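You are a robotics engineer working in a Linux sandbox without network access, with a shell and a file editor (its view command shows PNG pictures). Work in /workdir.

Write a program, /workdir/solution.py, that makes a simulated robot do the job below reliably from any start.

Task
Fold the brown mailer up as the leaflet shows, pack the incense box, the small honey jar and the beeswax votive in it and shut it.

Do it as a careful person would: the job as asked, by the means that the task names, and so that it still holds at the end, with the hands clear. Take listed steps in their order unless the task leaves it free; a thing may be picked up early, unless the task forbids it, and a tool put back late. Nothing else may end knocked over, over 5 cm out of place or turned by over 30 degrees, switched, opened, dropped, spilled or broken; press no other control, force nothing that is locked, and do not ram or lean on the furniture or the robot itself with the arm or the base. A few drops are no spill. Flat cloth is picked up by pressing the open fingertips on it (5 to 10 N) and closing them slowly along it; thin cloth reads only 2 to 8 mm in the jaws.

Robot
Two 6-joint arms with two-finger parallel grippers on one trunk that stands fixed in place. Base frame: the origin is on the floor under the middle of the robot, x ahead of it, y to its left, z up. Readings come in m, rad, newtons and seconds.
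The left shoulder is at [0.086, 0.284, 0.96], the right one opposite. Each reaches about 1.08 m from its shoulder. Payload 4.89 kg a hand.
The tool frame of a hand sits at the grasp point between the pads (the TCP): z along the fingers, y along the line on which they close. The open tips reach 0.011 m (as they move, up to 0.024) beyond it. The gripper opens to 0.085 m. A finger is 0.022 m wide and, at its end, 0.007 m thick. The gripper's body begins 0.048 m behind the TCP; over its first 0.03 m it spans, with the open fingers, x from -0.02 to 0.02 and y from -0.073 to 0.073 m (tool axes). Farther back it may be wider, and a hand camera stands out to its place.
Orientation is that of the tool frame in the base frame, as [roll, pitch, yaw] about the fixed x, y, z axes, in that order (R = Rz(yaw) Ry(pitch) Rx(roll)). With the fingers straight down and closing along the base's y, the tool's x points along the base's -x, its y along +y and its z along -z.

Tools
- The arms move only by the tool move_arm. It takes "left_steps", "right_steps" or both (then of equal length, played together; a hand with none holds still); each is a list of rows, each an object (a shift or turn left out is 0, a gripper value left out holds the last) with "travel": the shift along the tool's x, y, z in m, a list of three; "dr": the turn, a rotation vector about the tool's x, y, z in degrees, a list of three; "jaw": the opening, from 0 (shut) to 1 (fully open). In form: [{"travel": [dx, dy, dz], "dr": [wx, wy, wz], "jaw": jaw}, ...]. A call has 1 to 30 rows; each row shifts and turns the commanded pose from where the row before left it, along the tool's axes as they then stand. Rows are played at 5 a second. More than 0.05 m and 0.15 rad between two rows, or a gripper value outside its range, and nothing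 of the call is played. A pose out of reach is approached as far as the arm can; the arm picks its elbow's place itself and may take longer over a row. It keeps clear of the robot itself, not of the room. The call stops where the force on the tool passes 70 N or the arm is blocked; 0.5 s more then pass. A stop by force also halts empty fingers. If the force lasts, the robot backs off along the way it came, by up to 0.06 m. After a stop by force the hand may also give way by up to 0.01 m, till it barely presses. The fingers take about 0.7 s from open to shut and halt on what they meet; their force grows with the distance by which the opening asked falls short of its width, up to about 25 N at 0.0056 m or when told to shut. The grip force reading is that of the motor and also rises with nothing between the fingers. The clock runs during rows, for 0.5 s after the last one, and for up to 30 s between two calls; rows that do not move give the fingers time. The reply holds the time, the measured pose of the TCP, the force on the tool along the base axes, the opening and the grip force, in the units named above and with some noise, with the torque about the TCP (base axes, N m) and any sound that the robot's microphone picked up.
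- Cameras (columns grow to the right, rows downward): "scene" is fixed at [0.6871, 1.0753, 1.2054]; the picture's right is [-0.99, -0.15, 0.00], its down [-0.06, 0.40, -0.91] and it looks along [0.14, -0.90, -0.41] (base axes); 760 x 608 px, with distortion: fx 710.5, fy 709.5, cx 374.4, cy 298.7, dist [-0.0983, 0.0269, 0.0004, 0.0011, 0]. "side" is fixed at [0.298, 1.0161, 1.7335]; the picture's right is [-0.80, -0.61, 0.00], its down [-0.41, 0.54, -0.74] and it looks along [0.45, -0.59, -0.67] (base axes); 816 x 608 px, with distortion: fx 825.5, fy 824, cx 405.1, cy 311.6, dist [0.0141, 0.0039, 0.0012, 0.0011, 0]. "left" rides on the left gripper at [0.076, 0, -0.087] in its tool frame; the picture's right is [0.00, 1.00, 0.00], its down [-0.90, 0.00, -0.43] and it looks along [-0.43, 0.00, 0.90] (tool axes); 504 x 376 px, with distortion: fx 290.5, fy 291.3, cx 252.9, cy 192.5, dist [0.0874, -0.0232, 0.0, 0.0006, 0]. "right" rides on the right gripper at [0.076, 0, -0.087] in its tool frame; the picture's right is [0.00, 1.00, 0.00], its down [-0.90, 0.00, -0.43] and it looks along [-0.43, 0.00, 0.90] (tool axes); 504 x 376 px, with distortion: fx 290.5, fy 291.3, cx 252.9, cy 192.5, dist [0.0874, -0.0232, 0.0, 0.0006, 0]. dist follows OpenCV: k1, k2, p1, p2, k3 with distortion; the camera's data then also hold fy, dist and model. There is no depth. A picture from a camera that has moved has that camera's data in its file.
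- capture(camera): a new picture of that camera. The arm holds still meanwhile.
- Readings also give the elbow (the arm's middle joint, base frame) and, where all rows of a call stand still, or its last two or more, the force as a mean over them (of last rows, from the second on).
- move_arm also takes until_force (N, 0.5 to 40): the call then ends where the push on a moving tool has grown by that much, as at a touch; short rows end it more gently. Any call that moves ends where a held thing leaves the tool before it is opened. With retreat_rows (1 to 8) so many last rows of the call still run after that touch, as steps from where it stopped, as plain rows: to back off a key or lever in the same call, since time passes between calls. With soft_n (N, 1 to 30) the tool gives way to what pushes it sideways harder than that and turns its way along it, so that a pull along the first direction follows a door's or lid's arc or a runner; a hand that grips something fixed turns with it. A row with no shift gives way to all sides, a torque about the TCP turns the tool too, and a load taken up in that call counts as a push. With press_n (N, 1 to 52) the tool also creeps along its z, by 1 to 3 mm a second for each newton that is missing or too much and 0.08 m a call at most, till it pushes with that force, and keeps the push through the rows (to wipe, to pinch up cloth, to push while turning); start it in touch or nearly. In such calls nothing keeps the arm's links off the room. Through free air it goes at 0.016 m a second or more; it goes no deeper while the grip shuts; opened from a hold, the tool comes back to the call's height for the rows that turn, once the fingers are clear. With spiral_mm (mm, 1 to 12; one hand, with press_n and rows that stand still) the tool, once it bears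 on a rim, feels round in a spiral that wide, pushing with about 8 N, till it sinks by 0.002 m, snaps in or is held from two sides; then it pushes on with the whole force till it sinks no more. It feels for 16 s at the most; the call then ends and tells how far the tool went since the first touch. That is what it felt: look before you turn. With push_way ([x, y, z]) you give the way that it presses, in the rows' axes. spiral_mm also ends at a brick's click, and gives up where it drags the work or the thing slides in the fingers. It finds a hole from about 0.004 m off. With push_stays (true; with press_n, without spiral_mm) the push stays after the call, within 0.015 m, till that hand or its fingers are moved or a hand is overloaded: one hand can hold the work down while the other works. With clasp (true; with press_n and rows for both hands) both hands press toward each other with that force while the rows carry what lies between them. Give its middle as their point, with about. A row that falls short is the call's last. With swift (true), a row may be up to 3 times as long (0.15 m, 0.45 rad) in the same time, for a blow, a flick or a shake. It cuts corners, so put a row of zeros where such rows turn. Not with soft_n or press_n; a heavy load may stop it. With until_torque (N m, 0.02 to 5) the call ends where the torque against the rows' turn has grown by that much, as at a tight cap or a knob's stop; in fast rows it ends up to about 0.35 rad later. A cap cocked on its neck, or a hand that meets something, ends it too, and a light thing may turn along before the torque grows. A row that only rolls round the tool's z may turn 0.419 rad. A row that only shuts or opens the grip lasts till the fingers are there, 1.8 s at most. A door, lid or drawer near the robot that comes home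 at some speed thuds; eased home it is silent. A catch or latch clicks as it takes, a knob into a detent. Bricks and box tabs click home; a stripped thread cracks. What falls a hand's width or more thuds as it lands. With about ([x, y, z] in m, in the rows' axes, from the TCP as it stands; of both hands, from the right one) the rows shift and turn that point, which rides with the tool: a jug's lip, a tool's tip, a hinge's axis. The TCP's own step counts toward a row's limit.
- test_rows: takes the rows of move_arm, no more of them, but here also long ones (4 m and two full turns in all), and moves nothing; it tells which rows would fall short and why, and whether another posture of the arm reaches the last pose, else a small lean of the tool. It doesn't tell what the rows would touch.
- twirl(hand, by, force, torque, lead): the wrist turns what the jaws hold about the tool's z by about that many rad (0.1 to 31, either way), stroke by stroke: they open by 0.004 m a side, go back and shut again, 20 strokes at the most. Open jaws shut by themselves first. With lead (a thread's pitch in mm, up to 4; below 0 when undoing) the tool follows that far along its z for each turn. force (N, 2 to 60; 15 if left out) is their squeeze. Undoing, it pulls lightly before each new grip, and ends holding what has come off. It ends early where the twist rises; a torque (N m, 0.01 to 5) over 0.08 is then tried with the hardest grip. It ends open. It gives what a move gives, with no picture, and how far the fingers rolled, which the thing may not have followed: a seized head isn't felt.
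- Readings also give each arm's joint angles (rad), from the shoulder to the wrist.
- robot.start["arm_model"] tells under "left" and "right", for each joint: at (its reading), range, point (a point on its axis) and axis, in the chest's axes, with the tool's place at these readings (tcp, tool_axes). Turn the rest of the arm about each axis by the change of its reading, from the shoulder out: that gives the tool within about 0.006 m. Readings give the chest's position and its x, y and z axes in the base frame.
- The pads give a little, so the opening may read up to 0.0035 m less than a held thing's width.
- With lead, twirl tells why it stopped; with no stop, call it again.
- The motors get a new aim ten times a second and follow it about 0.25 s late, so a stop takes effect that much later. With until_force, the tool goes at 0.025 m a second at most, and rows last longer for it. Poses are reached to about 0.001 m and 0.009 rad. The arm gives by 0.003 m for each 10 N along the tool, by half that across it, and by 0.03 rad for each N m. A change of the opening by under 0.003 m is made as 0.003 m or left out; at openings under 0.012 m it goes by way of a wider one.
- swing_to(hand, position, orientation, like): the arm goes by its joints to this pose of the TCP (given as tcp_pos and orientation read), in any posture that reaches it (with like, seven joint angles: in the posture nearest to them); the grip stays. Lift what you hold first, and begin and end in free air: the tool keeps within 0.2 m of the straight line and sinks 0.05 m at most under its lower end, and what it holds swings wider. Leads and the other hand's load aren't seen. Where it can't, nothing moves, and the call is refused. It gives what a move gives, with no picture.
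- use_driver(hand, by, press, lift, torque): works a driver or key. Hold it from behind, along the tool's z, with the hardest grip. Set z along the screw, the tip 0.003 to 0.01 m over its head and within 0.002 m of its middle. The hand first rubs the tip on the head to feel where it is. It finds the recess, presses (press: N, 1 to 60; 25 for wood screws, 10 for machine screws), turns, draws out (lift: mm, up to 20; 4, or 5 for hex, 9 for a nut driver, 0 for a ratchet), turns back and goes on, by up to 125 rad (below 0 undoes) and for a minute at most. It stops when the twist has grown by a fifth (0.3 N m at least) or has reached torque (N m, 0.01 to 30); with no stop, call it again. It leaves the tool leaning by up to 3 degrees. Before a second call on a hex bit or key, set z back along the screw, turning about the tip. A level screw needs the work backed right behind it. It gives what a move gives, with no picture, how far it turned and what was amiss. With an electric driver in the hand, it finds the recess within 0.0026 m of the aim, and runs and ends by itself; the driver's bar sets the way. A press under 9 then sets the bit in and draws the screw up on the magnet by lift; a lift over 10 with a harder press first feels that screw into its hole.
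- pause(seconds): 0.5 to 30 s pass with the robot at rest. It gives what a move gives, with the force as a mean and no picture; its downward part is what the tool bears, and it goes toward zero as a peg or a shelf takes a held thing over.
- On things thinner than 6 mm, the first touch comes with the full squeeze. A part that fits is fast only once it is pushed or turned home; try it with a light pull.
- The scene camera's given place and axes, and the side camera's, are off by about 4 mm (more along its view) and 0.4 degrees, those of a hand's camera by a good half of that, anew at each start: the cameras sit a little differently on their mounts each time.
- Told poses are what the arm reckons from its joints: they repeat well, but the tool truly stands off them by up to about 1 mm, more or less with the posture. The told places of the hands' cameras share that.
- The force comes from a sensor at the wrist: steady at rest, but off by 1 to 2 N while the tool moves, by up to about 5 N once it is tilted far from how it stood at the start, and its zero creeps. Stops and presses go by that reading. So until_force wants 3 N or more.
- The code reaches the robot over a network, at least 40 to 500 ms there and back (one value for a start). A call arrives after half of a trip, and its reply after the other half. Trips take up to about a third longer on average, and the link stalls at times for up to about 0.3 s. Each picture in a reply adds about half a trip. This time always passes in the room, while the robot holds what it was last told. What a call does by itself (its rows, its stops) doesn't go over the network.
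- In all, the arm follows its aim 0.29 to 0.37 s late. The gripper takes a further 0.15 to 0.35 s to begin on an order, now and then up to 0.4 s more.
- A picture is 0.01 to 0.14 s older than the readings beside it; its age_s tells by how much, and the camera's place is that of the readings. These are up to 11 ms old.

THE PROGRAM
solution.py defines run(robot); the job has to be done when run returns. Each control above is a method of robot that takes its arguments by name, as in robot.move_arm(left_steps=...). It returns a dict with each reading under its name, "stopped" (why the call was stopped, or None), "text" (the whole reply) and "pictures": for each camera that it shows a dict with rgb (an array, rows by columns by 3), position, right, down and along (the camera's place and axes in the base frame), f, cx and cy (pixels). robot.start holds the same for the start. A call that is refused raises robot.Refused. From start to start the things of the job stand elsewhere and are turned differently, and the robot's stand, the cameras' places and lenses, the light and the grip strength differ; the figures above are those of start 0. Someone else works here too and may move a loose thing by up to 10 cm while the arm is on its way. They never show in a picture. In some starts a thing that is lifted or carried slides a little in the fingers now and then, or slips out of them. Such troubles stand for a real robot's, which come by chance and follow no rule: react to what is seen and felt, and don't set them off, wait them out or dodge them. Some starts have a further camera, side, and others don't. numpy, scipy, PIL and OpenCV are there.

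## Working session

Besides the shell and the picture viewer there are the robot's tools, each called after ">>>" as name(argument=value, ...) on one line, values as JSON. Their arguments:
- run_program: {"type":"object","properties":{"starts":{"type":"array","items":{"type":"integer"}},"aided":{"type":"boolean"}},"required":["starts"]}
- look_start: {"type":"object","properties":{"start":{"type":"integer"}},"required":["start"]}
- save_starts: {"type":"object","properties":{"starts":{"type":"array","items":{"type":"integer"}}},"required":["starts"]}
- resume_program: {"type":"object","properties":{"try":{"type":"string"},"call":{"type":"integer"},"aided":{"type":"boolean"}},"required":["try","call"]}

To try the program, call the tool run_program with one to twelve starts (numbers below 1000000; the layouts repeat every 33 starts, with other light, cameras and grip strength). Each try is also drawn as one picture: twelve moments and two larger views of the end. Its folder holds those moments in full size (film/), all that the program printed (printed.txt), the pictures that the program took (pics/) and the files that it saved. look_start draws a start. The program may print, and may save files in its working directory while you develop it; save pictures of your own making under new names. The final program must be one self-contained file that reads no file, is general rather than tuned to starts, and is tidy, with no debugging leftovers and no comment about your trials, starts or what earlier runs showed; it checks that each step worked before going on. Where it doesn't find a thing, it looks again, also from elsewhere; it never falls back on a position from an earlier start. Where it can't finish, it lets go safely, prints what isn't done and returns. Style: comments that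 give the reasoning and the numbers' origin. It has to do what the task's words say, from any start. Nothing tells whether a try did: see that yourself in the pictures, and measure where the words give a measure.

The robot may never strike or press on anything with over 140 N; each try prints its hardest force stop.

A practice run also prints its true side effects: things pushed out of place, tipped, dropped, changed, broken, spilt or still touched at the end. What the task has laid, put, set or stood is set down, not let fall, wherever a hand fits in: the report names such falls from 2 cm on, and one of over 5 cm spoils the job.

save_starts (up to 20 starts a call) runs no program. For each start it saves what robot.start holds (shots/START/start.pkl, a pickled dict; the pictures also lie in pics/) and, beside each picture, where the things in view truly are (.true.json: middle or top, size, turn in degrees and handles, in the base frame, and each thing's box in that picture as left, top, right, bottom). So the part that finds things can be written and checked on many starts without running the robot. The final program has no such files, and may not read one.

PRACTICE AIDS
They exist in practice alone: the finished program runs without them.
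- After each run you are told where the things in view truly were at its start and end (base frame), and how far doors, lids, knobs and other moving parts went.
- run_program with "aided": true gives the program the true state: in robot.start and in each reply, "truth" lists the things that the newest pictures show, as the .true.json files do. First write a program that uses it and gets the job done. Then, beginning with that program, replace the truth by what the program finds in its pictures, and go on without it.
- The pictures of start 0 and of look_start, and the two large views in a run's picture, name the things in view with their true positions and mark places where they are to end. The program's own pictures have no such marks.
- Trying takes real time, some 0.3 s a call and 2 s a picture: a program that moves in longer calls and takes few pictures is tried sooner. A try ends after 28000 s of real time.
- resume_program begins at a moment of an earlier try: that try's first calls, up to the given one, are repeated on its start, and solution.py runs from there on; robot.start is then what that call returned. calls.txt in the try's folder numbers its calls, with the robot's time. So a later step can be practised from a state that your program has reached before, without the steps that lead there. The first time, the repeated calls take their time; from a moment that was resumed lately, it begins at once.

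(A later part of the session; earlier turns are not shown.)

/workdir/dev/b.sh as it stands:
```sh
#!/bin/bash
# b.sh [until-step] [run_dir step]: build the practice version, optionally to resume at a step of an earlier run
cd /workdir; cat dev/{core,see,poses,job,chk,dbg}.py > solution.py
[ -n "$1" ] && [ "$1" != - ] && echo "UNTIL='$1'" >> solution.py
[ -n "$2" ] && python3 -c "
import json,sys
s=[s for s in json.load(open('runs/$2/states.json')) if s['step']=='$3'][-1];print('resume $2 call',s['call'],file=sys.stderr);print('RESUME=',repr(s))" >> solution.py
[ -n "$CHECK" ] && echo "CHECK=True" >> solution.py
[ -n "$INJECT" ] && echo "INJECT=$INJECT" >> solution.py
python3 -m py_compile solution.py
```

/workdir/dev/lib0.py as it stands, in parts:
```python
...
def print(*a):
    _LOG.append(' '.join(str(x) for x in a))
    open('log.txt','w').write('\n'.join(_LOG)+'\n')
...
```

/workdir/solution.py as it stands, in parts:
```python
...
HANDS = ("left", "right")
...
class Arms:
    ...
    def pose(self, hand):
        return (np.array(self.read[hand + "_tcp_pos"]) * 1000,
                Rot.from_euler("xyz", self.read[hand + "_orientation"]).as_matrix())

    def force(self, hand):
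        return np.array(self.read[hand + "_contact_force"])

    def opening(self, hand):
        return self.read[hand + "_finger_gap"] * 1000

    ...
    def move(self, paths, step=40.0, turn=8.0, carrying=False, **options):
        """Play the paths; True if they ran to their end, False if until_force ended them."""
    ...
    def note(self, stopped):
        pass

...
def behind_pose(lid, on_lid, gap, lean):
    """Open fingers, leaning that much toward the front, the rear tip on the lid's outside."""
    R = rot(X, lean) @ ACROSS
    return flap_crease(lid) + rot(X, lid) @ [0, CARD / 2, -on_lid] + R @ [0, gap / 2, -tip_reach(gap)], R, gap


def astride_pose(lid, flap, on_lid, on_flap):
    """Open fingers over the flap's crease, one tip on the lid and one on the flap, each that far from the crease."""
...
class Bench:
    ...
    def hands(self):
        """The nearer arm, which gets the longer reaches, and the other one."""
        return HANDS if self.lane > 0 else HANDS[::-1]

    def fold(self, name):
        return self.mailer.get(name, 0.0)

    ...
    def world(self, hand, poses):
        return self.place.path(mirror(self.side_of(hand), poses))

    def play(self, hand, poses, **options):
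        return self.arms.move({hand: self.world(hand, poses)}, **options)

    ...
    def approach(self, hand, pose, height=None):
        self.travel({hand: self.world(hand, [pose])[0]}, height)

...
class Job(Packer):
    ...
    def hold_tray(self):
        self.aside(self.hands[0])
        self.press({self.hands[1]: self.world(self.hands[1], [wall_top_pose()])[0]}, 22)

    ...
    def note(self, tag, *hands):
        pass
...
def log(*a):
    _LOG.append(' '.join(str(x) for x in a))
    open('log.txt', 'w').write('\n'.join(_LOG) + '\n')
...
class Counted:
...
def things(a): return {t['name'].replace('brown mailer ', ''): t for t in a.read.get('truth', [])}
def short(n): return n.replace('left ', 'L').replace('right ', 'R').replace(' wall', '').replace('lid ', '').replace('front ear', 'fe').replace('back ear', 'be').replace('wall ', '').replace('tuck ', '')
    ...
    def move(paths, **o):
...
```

```bash
cd /workdir && ls runs | tail -30; sed -n '/=== pack/,$p' runs/044_start17/log.txt | cut -c1-230; cat dev/film.py; cat dev/brief.py
```

```text
040_start31
041_start16
041_start27
041_start3
042_start34
042_start39
042_start44
042_start47
042_start49
042_start50
042_start52
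042_start53
042_start56
042_start62
043_start1
043_start14
043_start27
043_start29
043_start39
043_start50
043_start52
043_start6
044_start11
044_start14
044_start17
044_start19
044_start23
044_start29
044_start31
044_start52
=== pack #218
pinch #221 t=515  | l F[1 0 0] e[-2  0 -2] g2.7
look #227 t=524 (693,100,-90) err(-1.7,-0.0,-0.0) Ltop=90/82 Linner=90/97 Rtop=90/81 Rinner=90/98
close look at incense box 0.84 #231 t=534  inc err[-0.1 -0.9] tilt 0
gripped incense box #234 t=543  | r F[0 0 0] e[-1 -2  0] g40.5
pack incense box Grasp(hand='right', toward=-180.0, lean=10.0, width=42.0, gap=70.0) #234 t=543 
   INJECT drop incense box at [245.  -2.  70.]
slip #236 t=548  inc err[ 19.9 -93.9] tilt 0
retry after: injected #238 t=552 
look #243 t=559 (693,100,-90) err(-1.8,-0.0,-0.1) Ltop=90/82 Linner=90/97 Rtop=90/81 Rinner=90/98 TRUE inc [247.  -2.  13.] yaw -91 tilt 0
refound incense box 0.97 #243 t=559  inc err[0.4 0.4] tilt 0
close look at incense box 0.87 #247 t=568  inc err[-0.1 -0.3] tilt 0
gripped incense box #250 t=576  | r F[0 0 0] e[-1 -1  0] g40.5
pack incense box Grasp(hand='right', toward=np.float64(179.11390869271168), lean=10.0, width=42.0, gap=70.0) #250 t=576 
set incense box -0.6 #253 t=587  | r F[0 0 0] e[0 0 0] g40.5
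pushed #257 t=598 box off(2,-3,0) tilt 0  inc in[59.  5. 16.] yaw -90 tilt 0 | r F[ 0  1 -1] e[1 0 0] g0.0
look #262 t=606 (693,97,-90) err(-1.6,-0.5,0.0) Ltop=90/82 Linner=90/97 Rtop=90/81 Rinner=90/98 TRUE inc [59.  5. 16.] yaw -90 tilt 0
refound incense box 0.83 #262 t=606  inc err[-0.2 -1.5] tilt 0
close look at votive 0.64 #266 t=616  vot err[-0.9 -0.9] tilt 0
gripped votive #269 t=624  | l F[0 1 1] e[-1  0  1] g40.8
pack votive Grasp(hand='left', toward=-170.0, lean=10.0, width=42.0, gap=70.0) #269 t=624 
   INJECT drop votive at [-231.   -1.  114.]
slip #271 t=631  vot err[205.1  94.1] tilt 0
retry after: injected #273 t=635 
look #278 t=642 (693,96,-90) err(-1.6,-0.6,-0.0) Ltop=90/82 Linner=90/97 Rtop=90/81 Rinner=90/98 TRUE vot [-229.   15.   17.] yaw 61 tilt 0
refound votive 0.78 #278 t=642  vot err[-0.1 -0.9] tilt 0
close look at votive 0.62 #282 t=651  vot err[-1.7 -0.9] tilt 0
gripped votive #285 t=660  | l F[0 1 1] e[0 0 0] g40.8
pack votive Grasp(hand='left', toward=-180.0, lean=10.0, width=42.0, gap=70.0) #285 t=660 
set votive 0.0 #288 t=671  | l F[0 1 1] e[0 0 0] g40.8
look #294 t=680 (694,97,-90) err(-1.0,-0.2,-0.2) Ltop=90/82 Linner=90/97 Rtop=90/81 Rinner=90/98 TRUE vot [ 0. 19. 20.] yaw 61 tilt 0
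refound votive 0.64 #294 t=680  vot err[ 0.1 -0.7] tilt 0 vot in[ 0. 19. 20.] yaw 61 tilt 0
park honey jar Grasp(hand='left', toward=-180.0, lean=30, width=46.0, gap=74.0) at [980.  375.  740.3] #302 t=692 
close look at honey jar 0.53 #306 t=703  hon err[-0.4 -0.6] tilt 0
gripped honey jar #309 t=710  | l F[0 3 1] e[-1  1  0] g46.0
set honey jar 0.1 #312 t=718  | l F[0 2 1] e[0 0 0] g46.0
close look at honey jar 0.67 #318 t=728  hon err[ 0.1 -0.2] tilt 0
gripped honey jar #321 t=737  | l F[0 1 1] e[0 0 0] g46.0
pack honey jar Grasp(hand='left', toward=-180.0, lean=10.0, width=46.0, gap=74.0) #321 t=737 
   INJECT drop honey jar at [-189.   -5.  121.]
slip #323 t=744  hon err[289.1  86.8] tilt 0
retry after: injected #325 t=748 
look #330 t=755 (694,97,-90) err(-1.2,-0.3,-0.2) Ltop=90/82 Linner=90/97 Rtop=90/81 Rinner=90/98 TRUE hon [-191.   -3.   19.] yaw 133 tilt 0
refound honey jar 0.88 #330 t=755  hon err[-0.8 -0.8] tilt 0
park honey jar Grasp(hand='left', toward=170.0, lean=10, width=46.0, gap=74.0) at [665.  360.  740.3] #338 t=767 
close look at honey jar 0.72 #342 t=777  hon err[-0.9 -0.1] tilt 0
gripped honey jar #345 t=785  | l F[0 1 1] e[-1  0  1] g45.5
set honey jar 0.5 #348 t=792  | l F[0 1 0] e[0 0 0] g45.5
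close look at honey jar 0.81 #354 t=803  hon err[-1.1 -0.4] tilt 0
gripped honey jar #357 t=811  | l F[0 1 0] e[0 1 0] g46.0
pack honey jar Grasp(hand='left', toward=-170.0, lean=10.0, width=46.0, gap=74.0) #357 t=811 
set honey jar 0.2 #360 t=822  | l F[1 1 1] e[0 0 0] g45.5
look #366 t=832 (694,97,-90) err(-1.0,0.0,-0.2) Ltop=90/82 Linner=90/97 Rtop=90/81 Rinner=90/98 TRUE hon [-51. -11.  22.] yaw 130 tilt 0
refound honey jar 0.53 #366 t=832  hon err[-0.7 -0. ] tilt 0 hon in[-51. -11.  22.] yaw 130 tilt 0
=== left wing #366
pinch #370 t=847  | r F[0 0 0] e[1 0 0] g2.7
wing over #372 t=856 Lwing=167 | l F[-2  5  0] e[0 0 1] g0.0 | r F[ 0 -1  0] e[1 0 1] g2.7
look #379 t=872 (693,97,-90) err(-0.9,0.0,0.0) Lwing=92/88 Ltop=90/82 Linner=90/97 Rtop=90/81 Rinner=90/98
=== right wing #379
pinch #383 t=887  | l F[1 0 0] e[0 0 1] g2.7
wing over #385 t=895 Rwing=166 | l F[2 1 0] e[ 0 -1  1] g3.2 | r F[-1  1 -1] e[0 0 1] g0.0
look #392 t=910 (693,96,-90) err(-1.3,-0.6,0.1) Ltop=90/82 Linner=90/97 Rwing=92/88 Rtop=90/81 Rinner=90/98
=== flap #392
pressed #398 t=925  | r F[-2  1 21] e[ 1  1 12] g72.0
pinch #401 t=934  | l F[1 1 0] e[-1 -1  0] g2.7
flap bent #402 t=939 back=84 lid=-20 flap=109 | l F[-3  4  6] e[-2 -1  4] g2.7 | r F[-1  1 21] e[ 2  1 11] g72.0
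   STOP: 945.4 stopped in row 2 (right hand): the held thing left the tool ['until', 'attempt', 'bend', 'lift']
look #410 t=953 (694,97,-90) err(-0.8,-0.4,-0.3) lid=-3/-4 flap=57/58 Ltop=90/82 Linner=90/97 Rtop=90/82 Rinner=90/98
=== shut #410
pressed #416 t=970  | r F[-3  0 22] e[ 1  1 10] g72.5
wings in #418 t=977 lid=36 | l F[3 0 3] e[0 0 1] g74.0 | r F[-2  0 22] e[ 1  1 10] g72.5
astride #419 t=981 lid=33 flap=109 | l F[7 3 8] e[1 0 4] g54.8 | r F[-3  0 22] e[ 1  1 10] g72.5
flap in #420 t=983 lid=48 flap=110 | l F[ 3  5 12] e[0 0 6] g54.5 | r F[-3  0 22] e[ 1  1 10] g72.5
home #421 t=986 back=86 lid=87 flap=33 | l F[-8  4 11] e[-3 -1  5] g80.0 | r F[-3  1 21] e[ 1  1 10] g72.5
   STOP: 987.7 stopped in row 2 (right hand): the held thing left the tool ['until', 'attempt', 'tuck', 'lift']
look #427 t=995 (716,96,-90) err(-0.8,-1.0,-0.3) back=90/86 lid=48/48 flap=39/37 Ltop=90/82 Linner=90/97 Rtop=90/82 Rinner=90/97 TRUE inc [60.  4. 16.] yaw -90 tilt 0 TRUE hon [-52. -16.  22.] yaw 131 tilt 0 TRUE vot [ 0. 17. 20.]
again #427 t=995 
pressed #433 t=1010 back=90 | r F[-2  2 22] e[ 1  0 12] g72.0
wings in #435 t=1017 back=91 | l F[1 0 0] e[-1  0  1] g72.5 | r F[-2  2 22] e[ 1  0 12] g72.0
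astride #436 t=1021 box off(7,1,-3) tilt 0 lid=72 flap=58 | l F[-8  5  3] e[-3  0  2] g31.5 | r F[ 2  0 19] e[ 1  0 11] g72.0
flap in #437 t=1022 box off(8,1,-3) tilt 0 lid=86 flap=56 | l F[-7  5  2] e[-4  1  2] g31.2 | r F[ 2  0 19] e[ 1  0 11] g72.0
home #438 t=1027 box off(8,1,-3) tilt 0 back=91 lid=87 flap=30 | l F[-1  2 19] e[ 0  0 10] g51.2 | r F[ 2  0 19] e[ 1  0 11] g72.0
   STOP: 1028.3 stopped in row 2 (left hand): the held thing left the tool ['until', 'attempt', 'tuck', 'lift']
look #444 t=1036 (722,97,-93) err(-2.0,-0.5,-0.4) back=90/91 flap=43/43 Ltop=90/82 Linner=90/97 Rtop=90/82 Rinner=90/97 TRUE inc [60.  4. 16.] yaw -91 tilt 0 TRUE hon [-52. -17.  22.] yaw 132 tilt 0 TRUE vot [ 0. 17. 20.] yaw 61 t
again #444 t=1036 
pressed #450 t=1051  | r F[ 0  1 22] e[ 1  0 11] g72.0
wings in #452 t=1058  | l F[ 1 -1  1] e[1 0 0] g73.2 | r F[ 0  0 21] e[ 1  0 11] g72.0
astride #453 t=1062 lid=70 flap=46 | l F[0 2 1] e[1 0 0] g30.5 | r F[ 0  0 21] e[ 1  0 11] g72.0
flap in #454 t=1064 lid=84 flap=46 | l F[0 4 2] e[0 1 0] g30.5 | r F[ 0  0 21] e[ 1  0 11] g72.0
home #455 t=1068 lid=87 flap=36 | l F[-1  2 19] e[ 1  0 10] g52.5 | r F[ 0  0 20] e[ 1  0 11] g72.0
   STOP: 1069.6 stopped in row 2 (left hand): the held thing left the tool ['until', 'attempt', 'tuck', 'lift']
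look #461 t=1078 (721,97,-93) err(-1.6,-0.8,-0.1) Ltop=90/82 Linner=90/97 Rtop=90/82 Rinner=90/97
again #461 t=1078 
Traceback (most recent call last):
  File "solution.py", line 1786, in run
    step()
    ~~~~^^
  File "solution.py", line 1535, in shut
    self.until(lambda: self.fold("lid") > 65 and down(), tuck, {"lid": (0, 30, 48, 70, 90), "tuck flap": (56, 88)})
    ~~~~~~~~~~^^^^^^^^^^^^^^^^^^^^^^^^^^^^^^^^^^^^^^^^^^^^^^^^^^^^^^^^^^^^^^^^^^^^^^^^^^^^^^^^^^^^^^^^^^^^^^^^^^^^^
  File "solution.py", line 1266, in until
    raise Trouble(self.trouble)
<run_path>.Trouble: it didn't stay as it was put

import sys,glob,cv2,numpy as np
# film.py run kind idx... : montage of frames
d=sorted(glob.glob('/workdir/runs/'+sys.argv[1]+'*'))[-1]
kind=sys.argv[2]
fs=sorted(glob.glob(d+'/film/*.png')) if kind=='film' else sorted(glob.glob(d+f'/pics/*{kind}.png'))
idx=[int(a) for a in sys.argv[3:]] or range(len(fs))
ims=[]
for i in idx:
    im=cv2.imread(fs[i]);im=cv2.resize(im,(640,int(640*im.shape[0]/im.shape[1])),interpolation=cv2.INTER_AREA if im.shape[1]>640 else cv2.INTER_CUBIC)
    cv2.putText(im,fs[i].split('/')[-1],(5,20),0,0.6,(0,255,255),2);ims.append(im)
H=max(i.shape[0] for i in ims);ims=[np.pad(i,((0,H-i.shape[0]),(0,0),(0,0))) for i in ims]
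n=min(3,len(ims)) if len(ims)!=4 else 2
while len(ims)%n: ims.append(np.zeros_like(ims[0]))
cv2.imwrite('/workdir/tmp/a.png',np.vstack([np.hstack(ims[j:j+n]) for j in range(0,len(ims),n)]));print(len(fs))
# brief.py run : one short block per start
import sys,glob,re
for d in sorted(glob.glob(f'/workdir/runs/{sys.argv[1]}_*')):
    L=open(d+'/log.txt').read().split('\n');t='\n'.join(L)
    steps=[l for l in L if l.startswith('===')];print('==',d.split('/')[-1],steps[-1],(re.findall(r't=(\d+)',t) or [''])[-1]+'s')
    step=''
    for l in L:
        if l.startswith('==='):step=l[4:].split(' #')[0]
        if re.search(r'CLOSE|INJECT|TRUE|low look|^slide|slip|retry|leant|Trouble|Mishap|Error|tilt [1-9]\d| fit \d+ 0\.[0-5]|err\[ *-?\d\d|err\[.* -?\d\d',l) or ('STOP' in l and 'left the tool' not in l) or ('text:' in l and 'click' not in l):
            print(f'   [{step}]',re.sub(r' +',' ',l)[:int(sys.argv[2]) if len(sys.argv)>2 else 170])
```

```bash
cd /workdir && for d in runs/04[1234]_*; do echo "== $d"; sed -n '/=== flap/,$p' $d/log.txt | grep -E "^(flap bent|look|wings in|astride|flap in|home|low look)" | head -8 | cut -c1-200; done
```

```text
== runs/041_start16
== runs/041_start27
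== runs/041_start3
flap bent #323 t=771 box off(4,1,-1) tilt 0 back=85 lid=-10 flap=109 | l F[-1  2  6] e[-1 -1  1] g2.9 | r F[-2  0 20] e[1 1 9] g72.4
look #331 t=785 (691,104,-90) err(-2.2,-1.0,0.5) lid=3/-1 flap=59/60 Ltop=86/81 Linner=90/98 Rinner=90/97
wings in #338 t=806 lid=37 | l F[0 0 3] e[-1  0  1] g73.1 | r F[-2  1 20] e[1 1 9] g72.4
astride #340 t=812 lid=49 flap=106 | l F[-4  0  4] e[0 0 0] g35.3 | r F[-3  3 23] e[1 1 9] g72.7
flap in #341 t=813 lid=65 flap=107 | l F[-2  1  3] e[-1  0  0] g35.6 | r F[-2  4 22] e[1 1 9] g72.7
home #342 t=817 lid=92 flap=88 | l F[-1  2 10] e[0 0 3] g51.1 | r F[-2  3 23] e[1 1 9] g72.7
look #348 t=825 (691,104,-91) err(-2.0,-0.9,-0.5) lid=83/92 flap=92/88 Linner=90/98 Rinner=90/97
== runs/042_start34
== runs/042_start39
== runs/042_start44
flap bent #311 t=696 box off(3,-1,-1) tilt 0 back=84 lid=-10 flap=109 | l F[-6  2  1] e[-2  0 -1] g2.8 | r F[-1 -1 21] e[ 1  2 11] g72.5 q [0.38, 1.12, 0.0, 1.66, 4.41, 1.94, -1.6]
look #320 t=710 (694,103,-90) err(-1.4,0.8,0.6) flap=59/60 Linner=90/98 Rinner=90/97
wings in #328 t=731 lid=35 | l F[2 0 3] e[0 0 2] g73.6 | r F[ 0  0 21] e[ 1  0 11] g72.0
astride #329 t=734 lid=47 flap=104 | l F[-4  1  4] e[-1  0  2] g36.3 | r F[ 0  0 21] e[ 1  0 11] g72.0
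flap in #330 t=736 lid=62 flap=106 | l F[-3  1  4] e[-2  0  2] g36.3 | r F[ 0  0 21] e[ 1  0 11] g72.0
home #331 t=740 lid=91 flap=88 | l F[-2  0  5] e[-1  0  1] g50.4 | r F[ 0  0 21] e[ 1  0 11] g72.0
look #337 t=748 (694,103,-90) err(-1.2,0.7,0.6) lid=81/91 flap=94/88 Linner=90/98 Rinner=90/97
== runs/042_start47
== runs/042_start49
== runs/042_start50
flap bent #325 t=667 box off(3,-1,-1) tilt 0 back=85 lid=-10 flap=109 | l F[4 5 2] e[-2  1  2] g2.9 | r F[ 0  1 18] e[ 0  1 10] g72.0 q [0.38, 1.12, 0.0, 1.66, 4.42, 1.93, -1.6]
look #334 t=681 (691,103,-91) err(-2.0,1.2,0.1) flap=59/59 Ltop=87/82 Linner=90/97 Rinner=90/97
wings in #342 t=701 lid=39 | l F[ 0 -1  3] e[-2  0  2] g71.5 | r F[ 0  1 18] e[ 1  1 11] g72.3
astride #344 t=706 box off(5,-1,-0) tilt 0 lid=52 flap=101 | l F[-3  0  4] e[0 0 0] g36.8 | r F[-1  2 23] e[ 1  0 10] g73.3
flap in #345 t=708 box off(5,-1,-0) tilt 0 lid=58 flap=104 | l F[ 1  3 20] e[1 0 9] g40.0 | r F[ 0  2 23] e[ 1  0 10] g73.3
home #346 t=712 box off(5,-1,-0) tilt 0 lid=87 flap=41 | l F[ 0  3 20] e[2 0 8] g52.8 | r F[ 0  2 23] e[ 2  0 10] g72.3
look #352 t=719 (691,103,-91) err(-3.9,0.4,-0.0) front=65/91 lid=50/47 flap=90/55 Ltop=87/82 Linner=90/97 Rinner=90/97
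== runs/042_start52
== runs/042_start53
flap bent #311 t=632 back=85 lid=-10 flap=109 | l F[-2  0  1] e[-3  1  0] g2.8 | r F[-2  0 22] e[ 2  2 11] g72.8 q [0.38, 1.12, 0.0, 1.66, 4.42, 1.94, -1.6]
look #320 t=647 (693,104,-90) err(-0.6,1.3,-0.2) flap=58/59 Linner=90/97 Rinner=90/98
wings in #328 t=666 lid=36 | l F[2 2 2] e[-1  0  2] g71.6 | r F[-2  0 21] e[ 2  1 11] g72.8
astride #330 t=672 box off(5,-1,0) tilt 0 lid=50 flap=101 | l F[-3  0  3] e[ 0 -1 -1] g37.2 | r F[-3 -3 26] e[ 1  0 11] g72.5
flap in #331 t=674 box off(5,-1,0) tilt 0 lid=58 flap=103 | l F[ 1  3 17] e[1 0 7] g39.1 | r F[-3 -1 25] e[ 2  0 10] g73.2
home #332 t=677 box off(5,-1,0) tilt 0 lid=87 flap=42 | l F[ 0  3 18] e[2 0 7] g52.7 | r F[-3 -1 25] e[ 2  0 10] g72.8
look #338 t=685 (698,104,-90) err(0.8,1.4,-0.1) lid=47/46 flap=90/56 Linner=90/97 Rinner=90/98
== runs/042_start56
== runs/042_start62
== runs/043_start1
flap bent #314 t=665 back=84 lid=-22 flap=110 | l F[ 0 -2  5] e[ 0 -1  3] g2.8 | r F[-1 -1 20] e[ 1  0 11] g73.6
look #322 t=677 (696,97,-90) err(-1.3,0.8,0.1) lid=-4/-5 flap=58/58 Ltop=90/83 Linner=90/96 Rtop=90/82 Rinner=90/97
wings in #330 t=697 lid=37 | l F[2 0 3] e[0 0 1] g72.9 | r F[-2 -1 21] e[ 1  0 11] g73.6
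astride #331 t=701 lid=48 flap=118 | l F[-2  0  5] e[-2  0  3] g30.8 | r F[-2 -2 20] e[ 1  0 11] g73.1
flap in #332 t=702 lid=64 flap=118 | l F[-1  0  4] e[-2  0  2] g31.3 | r F[-2 -1 20] e[ 1  0 11] g73.1
home #333 t=706 lid=92 flap=88 | l F[ 0  2 10] e[-1  0  5] g50.8 | r F[-2 -2 20] e[ 1  0 11] g73.1
look #339 t=713 (696,97,-90) err(-1.4,1.1,0.1) lid=80/92 flap=95/88 Ltop=90/83 Linner=90/96 Rtop=90/82 Rinner=90/97
== runs/043_start14
== runs/043_start27
flap bent #336 t=682 box off(2,-2,0) tilt 0 back=84 lid=-21 flap=109 | l F[ 0  1 18] e[ 2 -1 11] g72.8 | r F[-4  0  6] e[-1  0  4] g2.7
look #344 t=694 (695,-105,-88) err(-0.3,1.0,0.5) lid=-3/-4 flap=57/57 Ltop=90/82 Linner=90/98 Rtop=90/81 Rinner=90/98
wings in #352 t=712 lid=37 | l F[-1  0 20] e[ 0  0 11] g73.1 | r F[2 0 3] e[0 0 1] g72.4
astride #353 t=716 lid=47 flap=119 | l F[-2  1 20] e[ 0  0 11] g73.1 | r F[-4 -1  5] e[-2  0  2] g31.3
flap in #354 t=717 lid=62 flap=121 | l F[-2  0 20] e[ 0  0 11] g73.1 | r F[-3  0  3] e[-2  0  2] g31.6
home #355 t=720 lid=92 flap=88 | l F[-2  0 20] e[ 0  0 11] g73.1 | r F[-2 -2 10] e[-1  0  5] g51.3
look #361 t=727 (694,-105,-89) err(-0.5,1.3,0.5) lid=79/91 flap=95/88 Ltop=90/82 Linner=90/98 Rtop=90/81 Rinner=90/98
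== runs/043_start29
== runs/043_start39
flap bent #278 t=644 box off(3,-1,-0) tilt 0 back=84 lid=-21 flap=109 | l F[-4  2  0] e[-1  0  4] g2.7 | r F[-1  0 21] e[ 2  0 10] g72.7
look #286 t=658 (695,97,-90) err(-1.5,1.0,-0.1) lid=-3/-4 flap=57/57 Ltop=90/83 Linner=90/97 Rtop=90/82 Rinner=90/97
wings in #294 t=678 lid=36 | l F[ 3 -1  3] e[1 0 1] g74.0 | r F[-1  0 23] e[ 1  0 11] g72.7
astride #295 t=682 lid=48 flap=118 | l F[-5  1  4] e[-1  0  2] g30.7 | r F[-1  0 23] e[ 1  0 11] g72.7
flap in #296 t=683 box off(2,-1,0) tilt 0 lid=64 flap=118 | l F[-5  2  1] e[-1  0  2] g31.2 | r F[-1  0 23] e[ 1  0 11] g72.7
home #297 t=687 box off(2,-1,0) tilt 0 lid=92 flap=88 | l F[-2  3 10] e[0 0 4] g51.2 | r F[-1  0 23] e[ 1  0 11] g72.7
look #303 t=695 (694,97,-90) err(-2.6,1.0,-0.1) lid=79/91 flap=95/88 Ltop=90/83 Linner=90/97 Rtop=90/82 Rinner=90/97
== runs/043_start50
flap bent #349 t=700 box off(3,-1,-1) tilt 0 back=84 lid=-22 flap=110 | l F[5 2 7] e[-1  0  3] g2.9 | r F[-1  1 18] e[ 0  1 11] g72.3
look #357 t=713 (693,98,-91) err(-2.0,0.7,0.4) lid=-4/-5 flap=58/58 Ltop=90/83 Linner=90/96 Rtop=90/81 Rinner=90/98
wings in #365 t=732 lid=37 | l F[ 1 -1  3] e[0 1 1] g72.8 | r F[-2  2 20] e[ 1  0 11] g73.3
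astride #366 t=736 lid=48 flap=118 | l F[ 0 -1  4] e[-2  0  2] g31.2 | r F[-1  2 20] e[ 1  0 11] g72.8
flap in #367 t=738 lid=64 flap=117 | l F[0 2 4] e[-3  0  1] g31.2 | r F[-1  2 20] e[ 1  0 11] g72.8
home #368 t=741 lid=91 flap=88 | l F[ 0  1 12] e[-2  1  4] g51.2 | r F[ 0  1 20] e[ 1  0 11] g72.8
look #374 t=749 (693,98,-91) err(-1.9,1.0,0.4) lid=79/91 flap=95/88 Ltop=90/83 Linner=90/96 Rtop=90/81 Rinner=90/98
== runs/043_start52
== runs/043_start6
flap bent #283 t=612 back=84 lid=-22 flap=110 | l F[ 0 -2  5] e[-2 -1  3] g2.7 | r F[-2  1 21] e[ 1  0 11] g72.6
look #291 t=624 (697,97,-90) err(-1.5,0.4,-0.1) lid=-4/-4 flap=57/57 Ltop=90/81 Linner=90/98 Rtop=90/81 Rinner=90/98
wings in #299 t=643 lid=36 | l F[1 1 2] e[0 0 2] g73.7 | r F[-2  1 22] e[ 1  0 11] g72.6
astride #300 t=647 lid=48 flap=117 | l F[-4 -1  4] e[-2  0  2] g30.8 | r F[-2  0 22] e[ 1  0 11] g72.6
flap in #301 t=648 lid=64 flap=117 | l F[-2 -2  1] e[-2  0  2] g31.2 | r F[-2  1 22] e[ 1  0 11] g72.6
home #302 t=652 lid=92 flap=88 | l F[0 2 8] e[-1  0  5] g50.5 | r F[-2  0 22] e[ 1  0 11] g72.6
look #308 t=659 (697,98,-90) err(-1.3,0.7,-0.1) lid=79/92 flap=95/88 Ltop=90/81 Linner=90/98 Rtop=90/81 Rinner=90/98
== runs/044_start11
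== runs/044_start14
== runs/044_start17
flap bent #402 t=939 back=84 lid=-20 flap=109 | l F[-3  4  6] e[-2 -1  4] g2.7 | r F[-1  1 21] e[ 2  1 11] g72.0
look #410 t=953 (694,97,-90) err(-0.8,-0.4,-0.3) lid=-3/-4 flap=57/58 Ltop=90/82 Linner=90/97 Rtop=90/82 Rinner=90/98
wings in #418 t=977 lid=36 | l F[3 0 3] e[0 0 1] g74.0 | r F[-2  0 22] e[ 1  1 10] g72.5
astride #419 t=981 lid=33 flap=109 | l F[7 3 8] e[1 0 4] g54.8 | r F[-3  0 22] e[ 1  1 10] g72.5
flap in #420 t=983 lid=48 flap=110 | l F[ 3  5 12] e[0 0 6] g54.5 | r F[-3  0 22] e[ 1  1 10] g72.5
home #421 t=986 back=86 lid=87 flap=33 | l F[-8  4 11] e[-3 -1  5] g80.0 | r F[-3  1 21] e[ 1  1 10] g72.5
look #427 t=995 (716,96,-90) err(-0.8,-1.0,-0.3) back=90/86 lid=48/48 flap=39/37 Ltop=90/82 Linner=90/97 Rtop=90/82 Rinner=90/97 TRUE inc [60.  4. 16.] yaw -90 tilt 0 TRUE hon [-52. -16.  22.] yaw 131
wings in #435 t=1017 back=91 | l F[1 0 0] e[-1  0  1] g72.5 | r F[-2  2 22] e[ 1  0 12] g72.0
== runs/044_start19
flap bent #376 t=750 box off(3,-0,-1) tilt 0 back=84 lid=-22 flap=110 | l F[-1 -1 11] e[0 0 3] g2.8 | r F[ 0 -2 20] e[ 1  1 11] g72.8
look #384 t=763 (696,97,-91) err(-0.8,0.5,0.3) lid=-4/-5 flap=57/58 Ltop=90/82 Linner=90/97 Rtop=90/81 Rinner=90/98
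wings in #392 t=783 lid=37 | l F[ 3 -1  3] e[0 0 2] g73.2 | r F[ 0 -2 21] e[ 1  0 10] g72.8
astride #393 t=786 lid=48 flap=116 | l F[-4 -2  7] e[-2  0  3] g30.4 | r F[ 0 -2 20] e[ 1  0 10] g72.8
flap in #394 t=788 lid=65 flap=117 | l F[-3 -2  5] e[-3  0  2] g30.4 | r F[ 0 -2 20] e[ 1  0 10] g72.8
home #395 t=791 lid=92 flap=88 | l F[-1  0 11] e[-1  0  5] g51.2 | r F[ 0 -2 20] e[ 1  0 10] g72.8
look #401 t=799 (697,97,-90) err(-1.2,0.1,-0.3) lid=79/91 flap=95/88 Ltop=90/82 Linner=90/97 Rtop=90/81 Rinner=90/98
low look 86.54962663804432 #405 t=804 
== runs/044_start23
flap bent #380 t=748 box off(2,1,0) tilt 0 back=84 lid=-21 flap=110 | l F[-1 -2  3] e[ 0 -1  3] g2.7 | r F[-1  0 19] e[ 2  0 11] g73.5
look #388 t=761 (698,96,-89) err(-1.7,-1.0,-0.7) lid=-4/-4 flap=57/58 Ltop=90/81 Linner=90/98 Rtop=90/80 Rinner=90/99
wings in #396 t=779 lid=36 | l F[0 1 3] e[0 0 3] g73.5 | r F[-2  0 20] e[ 1  1 11] g74.1
astride #397 t=783 lid=47 flap=116 | l F[-4 -1  4] e[-3  0  3] g31.2 | r F[-2  1 19] e[ 1  1 11] g74.1
flap in #398 t=784 lid=63 flap=116 | l F[-3 -2  2] e[-3  0  3] g30.9 | r F[-1  1 20] e[ 1  1 11] g74.1
home #399 t=787 lid=91 flap=88 | l F[-1  0  8] e[-2  1  4] g51.6 | r F[-1  0 19] e[ 1  1 11] g74.1
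look #405 t=794 (698,96,-89) err(-1.8,-1.0,-0.6) lid=79/91 flap=95/88 Ltop=90/81 Linner=90/98 Rtop=90/80 Rinner=90/99
low look 86.97105058810158 #409 t=800 
== runs/044_start29
== runs/044_start31
flap bent #409 t=889 box off(2,2,-0) tilt 0 back=84 lid=-20 flap=109 | l F[-4  3  5] e[-1  0  4] g2.8 | r F[-1 -2 18] e[ 2  0 11] g72.8
look #417 t=903 (698,96,-87) err(-0.3,-0.9,-0.4) lid=-3/-4 flap=57/57 Ltop=90/84 Linner=90/95 Rtop=90/81 Rinner=90/98
wings in #425 t=924 lid=37 | l F[2 0 2] e[0 0 1] g72.8 | r F[-4 -2 20] e[ 1  1 11] g72.5
astride #426 t=928 lid=48 flap=118 | l F[-4  1  4] e[-3  0  2] g30.5 | r F[-4 -2 20] e[ 0  1 11] g72.5
flap in #427 t=929 lid=64 flap=119 | l F[-4  1  2] e[-2  0  1] g30.8 | r F[-4 -2 20] e[ 1  1 11] g72.5
home #428 t=933 lid=92 flap=88 | l F[-2  1 11] e[0 0 4] g50.7 | r F[-4 -2 20] e[ 0  1 11] g72.5
look #434 t=941 (698,96,-87) err(-1.5,-0.8,-0.3) lid=79/92 flap=95/88 Ltop=90/84 Linner=90/95 Rtop=90/81 Rinner=90/98
low look 86.9276245450706 #438 t=948 
== runs/044_start52
flap bent #416 t=815 back=84 lid=-22 flap=110 | l F[-1 -3  7] e[-1 -1  3] g2.8 | r F[-1  0 20] e[ 2  0 11] g72.0
look #424 t=828 (708,95,-86) err(-0.1,1.0,0.3) lid=-4/-4 flap=57/58 Ltop=90/82 Linner=90/98 Rtop=90/82 Rinner=90/98
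wings in #431 t=846 lid=36 | l F[2 1 2] e[0 0 1] g72.5 | r F[-2 -1 21] e[ 1  0 11] g72.5
astride #432 t=850 lid=47 flap=122 | l F[-4  0  5] e[-2  0  3] g30.0 | r F[-2 -1 21] e[ 0  0 11] g72.5
flap in #433 t=851 lid=63 flap=121 | l F[-4 -1  4] e[-2 -1  2] g30.5 | r F[-2  0 21] e[ 1  0 11] g72.5
home #434 t=854 lid=91 flap=88 | l F[-1  2 10] e[-1  0  5] g50.7 | r F[-2 -1 21] e[ 0  0 10] g72.5
look #440 t=862 (708,95,-86) err(-0.3,1.0,0.3) lid=79/91 flap=95/88 Ltop=90/82 Linner=90/98 Rtop=90/82 Rinner=90/97
low look 86.29881408939713 #444 t=867 
```

```bash
cd /workdir && cat > dev/e20.py <<'EOF'
def _shut(self):
    hand = self.hands[0]; r = self.robot
    def pics():
        for c in ('scene', 'left', 'right'): r.r.capture(camera=c)
        try: r.r.capture(camera='side')
        except Exception: pass
    now = self.fold("lid")
    self.hold_tray()
    start = np.clip(now + 4, 40, 48)
    behind = [behind_pose(lid, np.interp(lid, [0, 40], [14, 25]), 72, -13) for lid in np.linspace(min(now, 50) - 9, start, 6)]
    self.approach(hand, behind[0])
    self.play(hand, behind, step=15)
    self.note("wings in", *HANDS)
    self.play(hand, [astride_pose(*f) for f in np.linspace((start, 58, 25, 35), (50, 126, 30, 30), 7)], step=8, turn=5)
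    self.note("astride", *HANDS)
    log(self.arms.read['text'])
    log({k: v.get('now') for k, v in things(self.arms).items()})
    pics()
Job.shut = _shut
EOF
dev/b.sh - 044_start17 shut && cat dev/e20.py >> solution.py && python3 -m py_compile solution.py
```

```text
resume 044_start17 call 410
```

>>> resume_program(try="044_start17", call=410, aided=true)

```text
start 17: the program ran to its end; ended at 985 s after 13 calls; force stops 0; side effects: gift lid is still touched; gift flap is still touched; gift right side is still touched; gift right roll is still touched; picture: runs/045_start17/film.png
truly, at the start (base frame, m): brown mailer middle [0.767, 0.232, 0.741], turned -101.0 degrees; incense box middle [0.854, -0.002, 0.753], turned -98.0 degrees; brown mailer inside top [0.771, 0.231, 0.743], turned -101.0 degrees; small honey jar middle [1.052, 0.387, 0.759], turned 44.0 degrees; beeswax votive middle [0.916, 0.421, 0.756], turned -16.0 degrees; brown mailer left front ear middle [0.71, 0.368, 0.741], turned to -0.0 degrees (shut 90.0, open 0.0); brown mailer right inner wall middle [0.729, 0.034, 0.741], turned to 0.0 degrees (shut 90.0, open 0.0); brown mailer right front ear middle [0.663, 0.126, 0.741], turned to -0.0 degrees (shut 90.0, open 0.0); brown mailer right wall top middle [0.735, 0.067, 0.741], turned to 0.0 degrees (shut 90.0, open 0.0); brown mailer front wall middle [0.686, 0.247, 0.741], turned to -0.0 degrees (shut 90.0, open 0.0); brown mailer right outer wall middle [0.741, 0.1, 0.741], turned to -0.0 degrees (shut 90.0, open 0.0); brown mailer left wall top middle [0.799, 0.396, 0.741], turned to 0.0 degrees (shut 90.0, open 0.0); brown mailer left outer wall middle [0.792, 0.363, 0.741], turned to -0.0 degrees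 (shut 90.0, open 0.0); brown mailer left inner wall middle [0.805, 0.429, 0.741], turned to 0.0 degrees (shut 90.0, open 0.0)
truly, at the end (base frame, m): brown mailer middle [0.695, 0.097, 0.741], turned -90.0 degrees; incense box middle [0.7, 0.038, 0.756], turned 180.0 degrees; small honey jar middle [0.684, 0.148, 0.762], turned 40.0 degrees; brown mailer right wall top middle [0.694, -0.002, 0.803], turned to 81.5 degrees (shut 90.0, open 0.0); brown mailer right lid wing middle [0.693, 0.005, 0.82], turned to 88.6 degrees (shut 90.0, open 0.0); brown mailer tuck flap middle [0.666, 0.097, 0.843], turned to 122.1 degrees (shut 90.0, open 0.0); brown mailer right outer wall middle [0.694, -0.006, 0.772], turned to 90.2 degrees (shut 90.0, open 0.0); brown mailer right inner wall middle [0.695, 0.001, 0.773], turned to 97.8 degrees (shut 90.0, open 0.0); brown mailer lid middle [0.708, 0.097, 0.836], turned to 47.3 degrees (shut 90.0, open 0.0); brown mailer front wall middle [0.642, 0.097, 0.772], turned to 89.5 degrees (shut 90.0, open 0.0); brown mailer left lid wing middle [0.694, 0.19, 0.82], turned to 88.4 degrees (shut 90.0, open 0.0); brown mailer left wall top middle [0.696, 0.197, 0.803], turned to 82.5 degrees (shut 90.0, open 0.0); brown mailer back wall middle [0.747, 0.097, 0.772], turned to 91.2 degrees (shut 90.0, open 0.0); brown mailer left inner wall middle [0.696, 0.194, 0.773], turned to 96.8 degrees (shut 90.0, open 0.0); brown mailer left outer wall middle [0.696, 0.201, 0.772], turned to 89.6 degrees (shut 90.0, open 0.0); mailer leaflet middle [1.124, 0.076, 0.873], turned -103.0 degrees
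truly, parts that move: brown mailer left front ear turns from 90 (shut) to 0 (open) degrees: -0 at the start, -78.8 to 155.3 on the way, 89.5 at the end; brown mailer right inner wall turns from 90 (shut) to 0 (open) degrees: 0 at the start, 0 to 106.3 on the way, 97.8 at the end; brown mailer right front ear turns from 90 (shut) to 0 (open) degrees: -0 at the start, -78.8 to 151.9 on the way, 89.7 at the end; brown mailer right wall top turns from 90 (shut) to 0 (open) degrees: 0 at the start, 0 to 99 on the way, 81.5 at the end; brown mailer front wall turns from 90 (shut) to 0 (open) degrees: -0 at the start, -0 to 163.1 on the way, 89.5 at the end; brown mailer right outer wall turns from 90 (shut) to 0 (open) degrees: -0 at the start, -0 to 90.4 on the way, 90.2 at the end; brown mailer left wall top turns from 90 (shut) to 0 (open) degrees: 0 at the start, 0 to 97.9 on the way, 82.5 at the end; brown mailer left outer wall turns from 90 (shut) to 0 (open) degrees: -0 at the start, -0.1 to 90.3 on the way, 89.6 at the end
```

```bash
cd /workdir && cat runs/045_start17/log.txt | cut -c1-300; sed -n '408,430p' runs/044_start17/calls.txt | cut -c1-260; ls runs/045_start17/pics; python3 - <<'EOF'
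import cv2,glob,numpy as np
fs=sorted(glob.glob('/workdir/runs/045_start17/pics/*.png'))[-4:]
ims=[cv2.resize(cv2.imread(f),(760,570)) for f in fs]
while len(ims)<4: ims.append(ims[0]*0)
cv2.imwrite('/workdir/tmp/a.png',np.vstack([np.hstack(ims[:2]),np.hstack(ims[2:])]));print(fs)
EOF
```

```text
=== shut #410
pressed #416 t=970 back=91 front=90 Lwing=88 lid=-4 Rbe=90 Rfe=90 Rinner=98 Rwing=88 Router=90 Rtop=82 flap=58 | r F[-1  1 21] e[ 1  0 11] g72.7
wings in #418 t=978 back=91 front=90 Lwing=88 lid=36 Rbe=90 Rfe=90 Rinner=98 Rwing=88 Router=90 Rtop=82 flap=58 | l F[2 0 3] e[0 1 2] g72.7 | r F[-1  0 21] e[ 1  0 11] g72.5
astride #419 t=982 back=91 front=90 Lwing=88 Ltop=82 lid=47 Rbe=90 Rfe=90 Rinner=98 Rwing=89 Router=90 Rtop=82 flap=122 | l F[-1  1  4] e[-2  0  2] g29.3 | r F[-2  1 21] e[ 1  0 11] g72.5
clock: 982.0
left_tcp_pos: [0.6687, 0.097, 0.8675]
left_orientation: [2.735, 0.004, 1.564]
left_contact_force: [-0.8, 1.1, 4.3]
left_torque: [-0.27, -0.09, -0.09]
left_finger_gap: 0.0293
left_gripper_force: 5.1
left_joint angles: [0.337, 0.538, 0.0, 1.806, 2.731, 1.695, -1.265]
left_elbow: [0.2629, 0.3419, 1.3249]
right_tcp_pos: [0.6945, -0.016, 0.8153]
right_orientation: [3.141, 0.367, -1.576]
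right_contact_force: [-1.7, 0.7, 21.1]
right_torque: [0.08, 0.13, 0.01]
right_finger_gap: 0.0725
right_gripper_force: 8.0
right_joint angles: [0.274, 0.747, 0.0, 1.487, 2.337, 1.22, -1.274]
right_elbow: [0.336, -0.335, 1.2721]
left joints allow a turn about the tool's z of: [1.745, -4.189]
chest position: [-0.0006, -0.0002, 0.96]
chest axes: [[1.0, 0.0, 0.0007], [0.0, 1.0, 0.0001], [-0.0007, -0.0001, 1.0]]
{'brown mailer': None, 'incense box': None, 'inside': None, 'small honey jar': None, 'beeswax votive': None, 'right wall top': 81.5, 'right lid wing': 88.6, 'tuck flap': 122.1, 'right outer wall': 90.2, 'right inner wall': 97.8, 'lid': 47.3, 'right front ear': 89.7, 'right back ear': 89.7, 'front wa
=== END
408 953.1 s move_arm
409 953.6 s capture
410 954.2 s capture
411 958.1 s move_arm
412 962.9 s move_arm
413 964.6 s move_arm
414 966.5 s move_arm
415 968.0 s move_arm
416 969.9 s move_arm
417 974.2 s move_arm
418 977.0 s move_arm
419 980.9 s move_arm
420 982.7 s move_arm
421 986.3 s move_arm
422 987.7 s move_arm
423 988.9 s move_arm
424 993.6 s move_arm
425 994.8 s move_arm
426 995.2 s capture
427 995.8 s capture
428 999.5 s move_arm
429 1004.4 s move_arm
430 1006.1 s move_arm
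466_right.json
466_right.png
477_scene.json
477_scene.png
478_left.json
478_left.png
479_right.json
479_right.png
480_side.json
480_side.png
['/workdir/runs/045_start17/pics/477_scene.png', '/workdir/runs/045_start17/pics/478_left.png', '/workdir/runs/045_start17/pics/479_right.png', '/workdir/runs/045_start17/pics/480_side.png']
```

View /workdir/tmp/a.png

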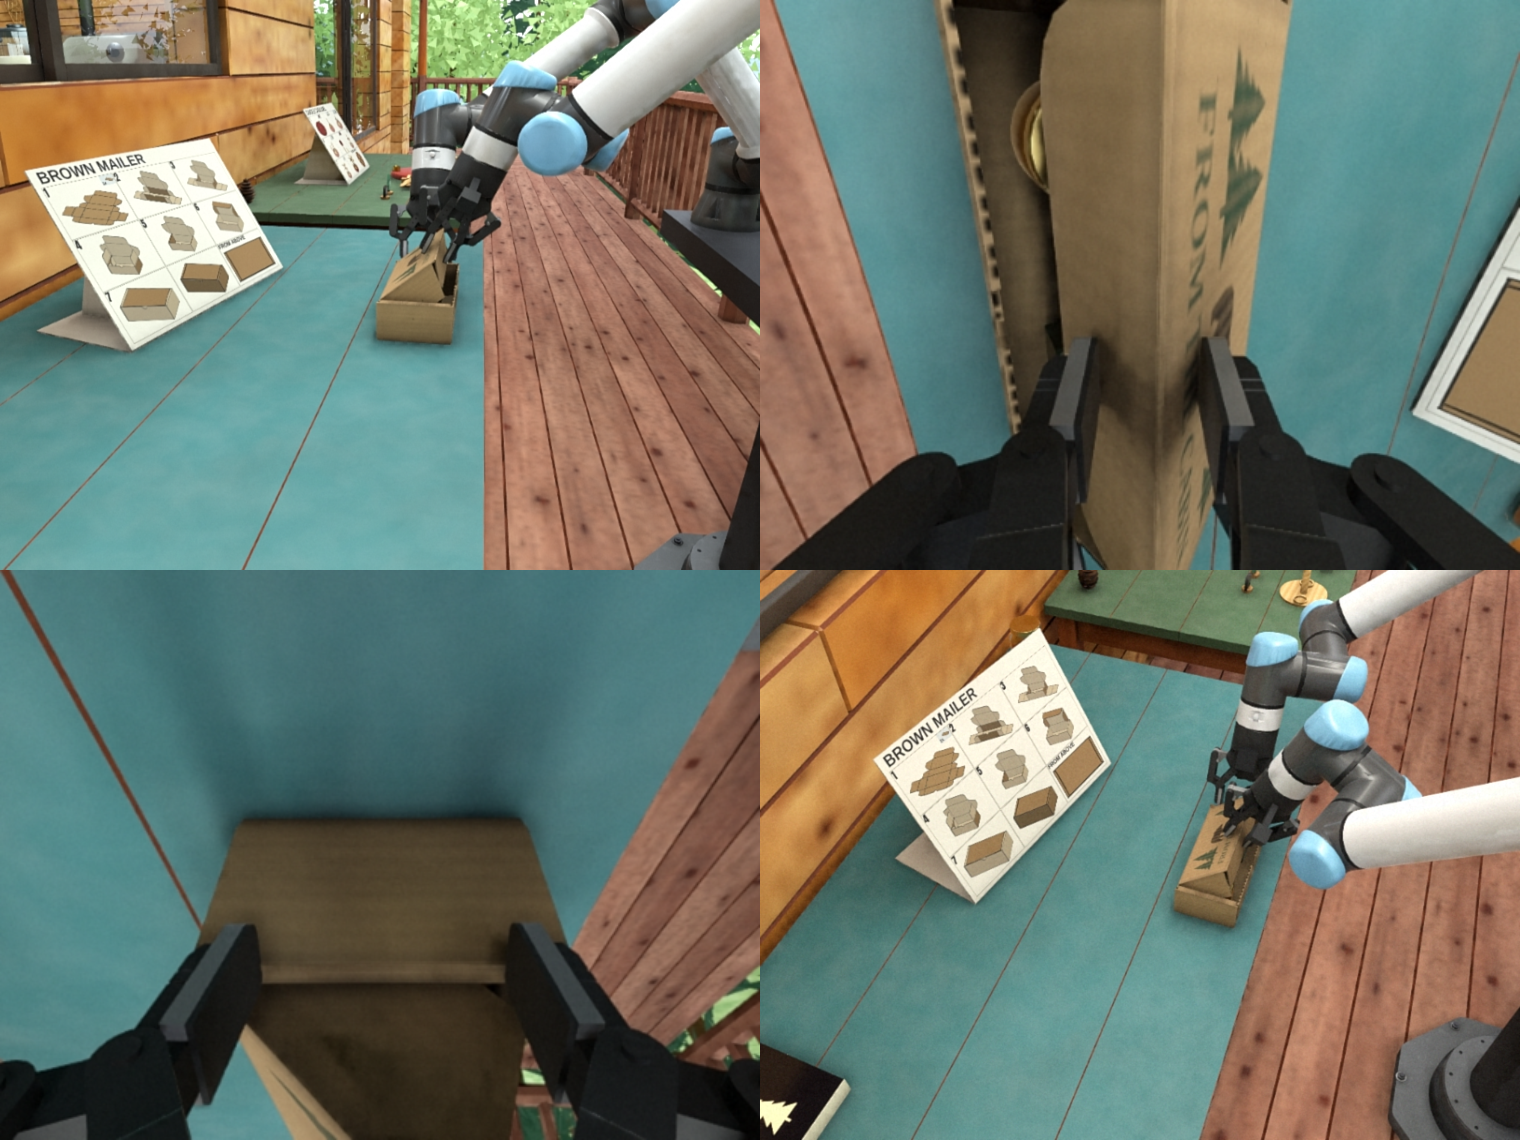

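```bash
cd /workdir && cat > dev/e20.py <<'EOF'
def _shut(self):
    hand = self.hands[0]; r = self.robot; a = self.arms
    now = self.fold("lid")
    self.hold_tray()
    start = 40
    behind = [behind_pose(lid, np.interp(lid, [0, 40], [14, 25]), 72, -13) for lid in np.linspace(min(now, 50) - 9, start, 6)]
    self.approach(hand, behind[0])
    self.play(hand, behind, step=15)
    def show(tag):
        T = things(a); log(tag, {short(k): T[k]['now'] for k in ('lid', 'tuck flap', 'left lid wing', 'right lid wing') if k in T}, a.force(hand), 'g', round(a.opening(hand), 1), a.read[hand + '_gripper_force'], a.pose(hand)[0] - a.goal[hand][0], np.array(T['brown mailer']['centre']) * 1000)
    for lag, off in ((4, (0, 0, 0)), (0, (0, 3, 0)), (0, (0, -3, 0)), (7, (0, 0, 0)), (0, (0, 0, -3)), (0, (0, 0, 3))):
        off = np.array(off, float)
        show('in')
        way = [(p + off, R, g) for p, R, g in [astride_pose(*f) for f in np.linspace((start, 58, 25, 35), (50, 126, 30, 30), 7)]]
        rows = a.rows({hand: self.world(hand, way)}, 8, 5)[hand]
        gaps = [72.0] * lag + [g for _, _, g in rows]; rows = rows + rows[-1:] * lag
        a.move({hand: [(p, R, g) for (p, R, _), g in zip(rows, gaps)]}, step=9, turn=6)
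        show(f'astride lag {lag} off {off} rows {len(rows)}')
        self.play(hand, [(*way[-1][:2], 72.0)] * 3 + [behind_pose(30, 22, 72, -13), behind[-1]], step=15)
Job.shut = _shut
EOF
dev/b.sh - 044_start17 shut && cat dev/e20.py >> solution.py && python3 -m py_compile solution.py
```

```text
resume 044_start17 call 410
```

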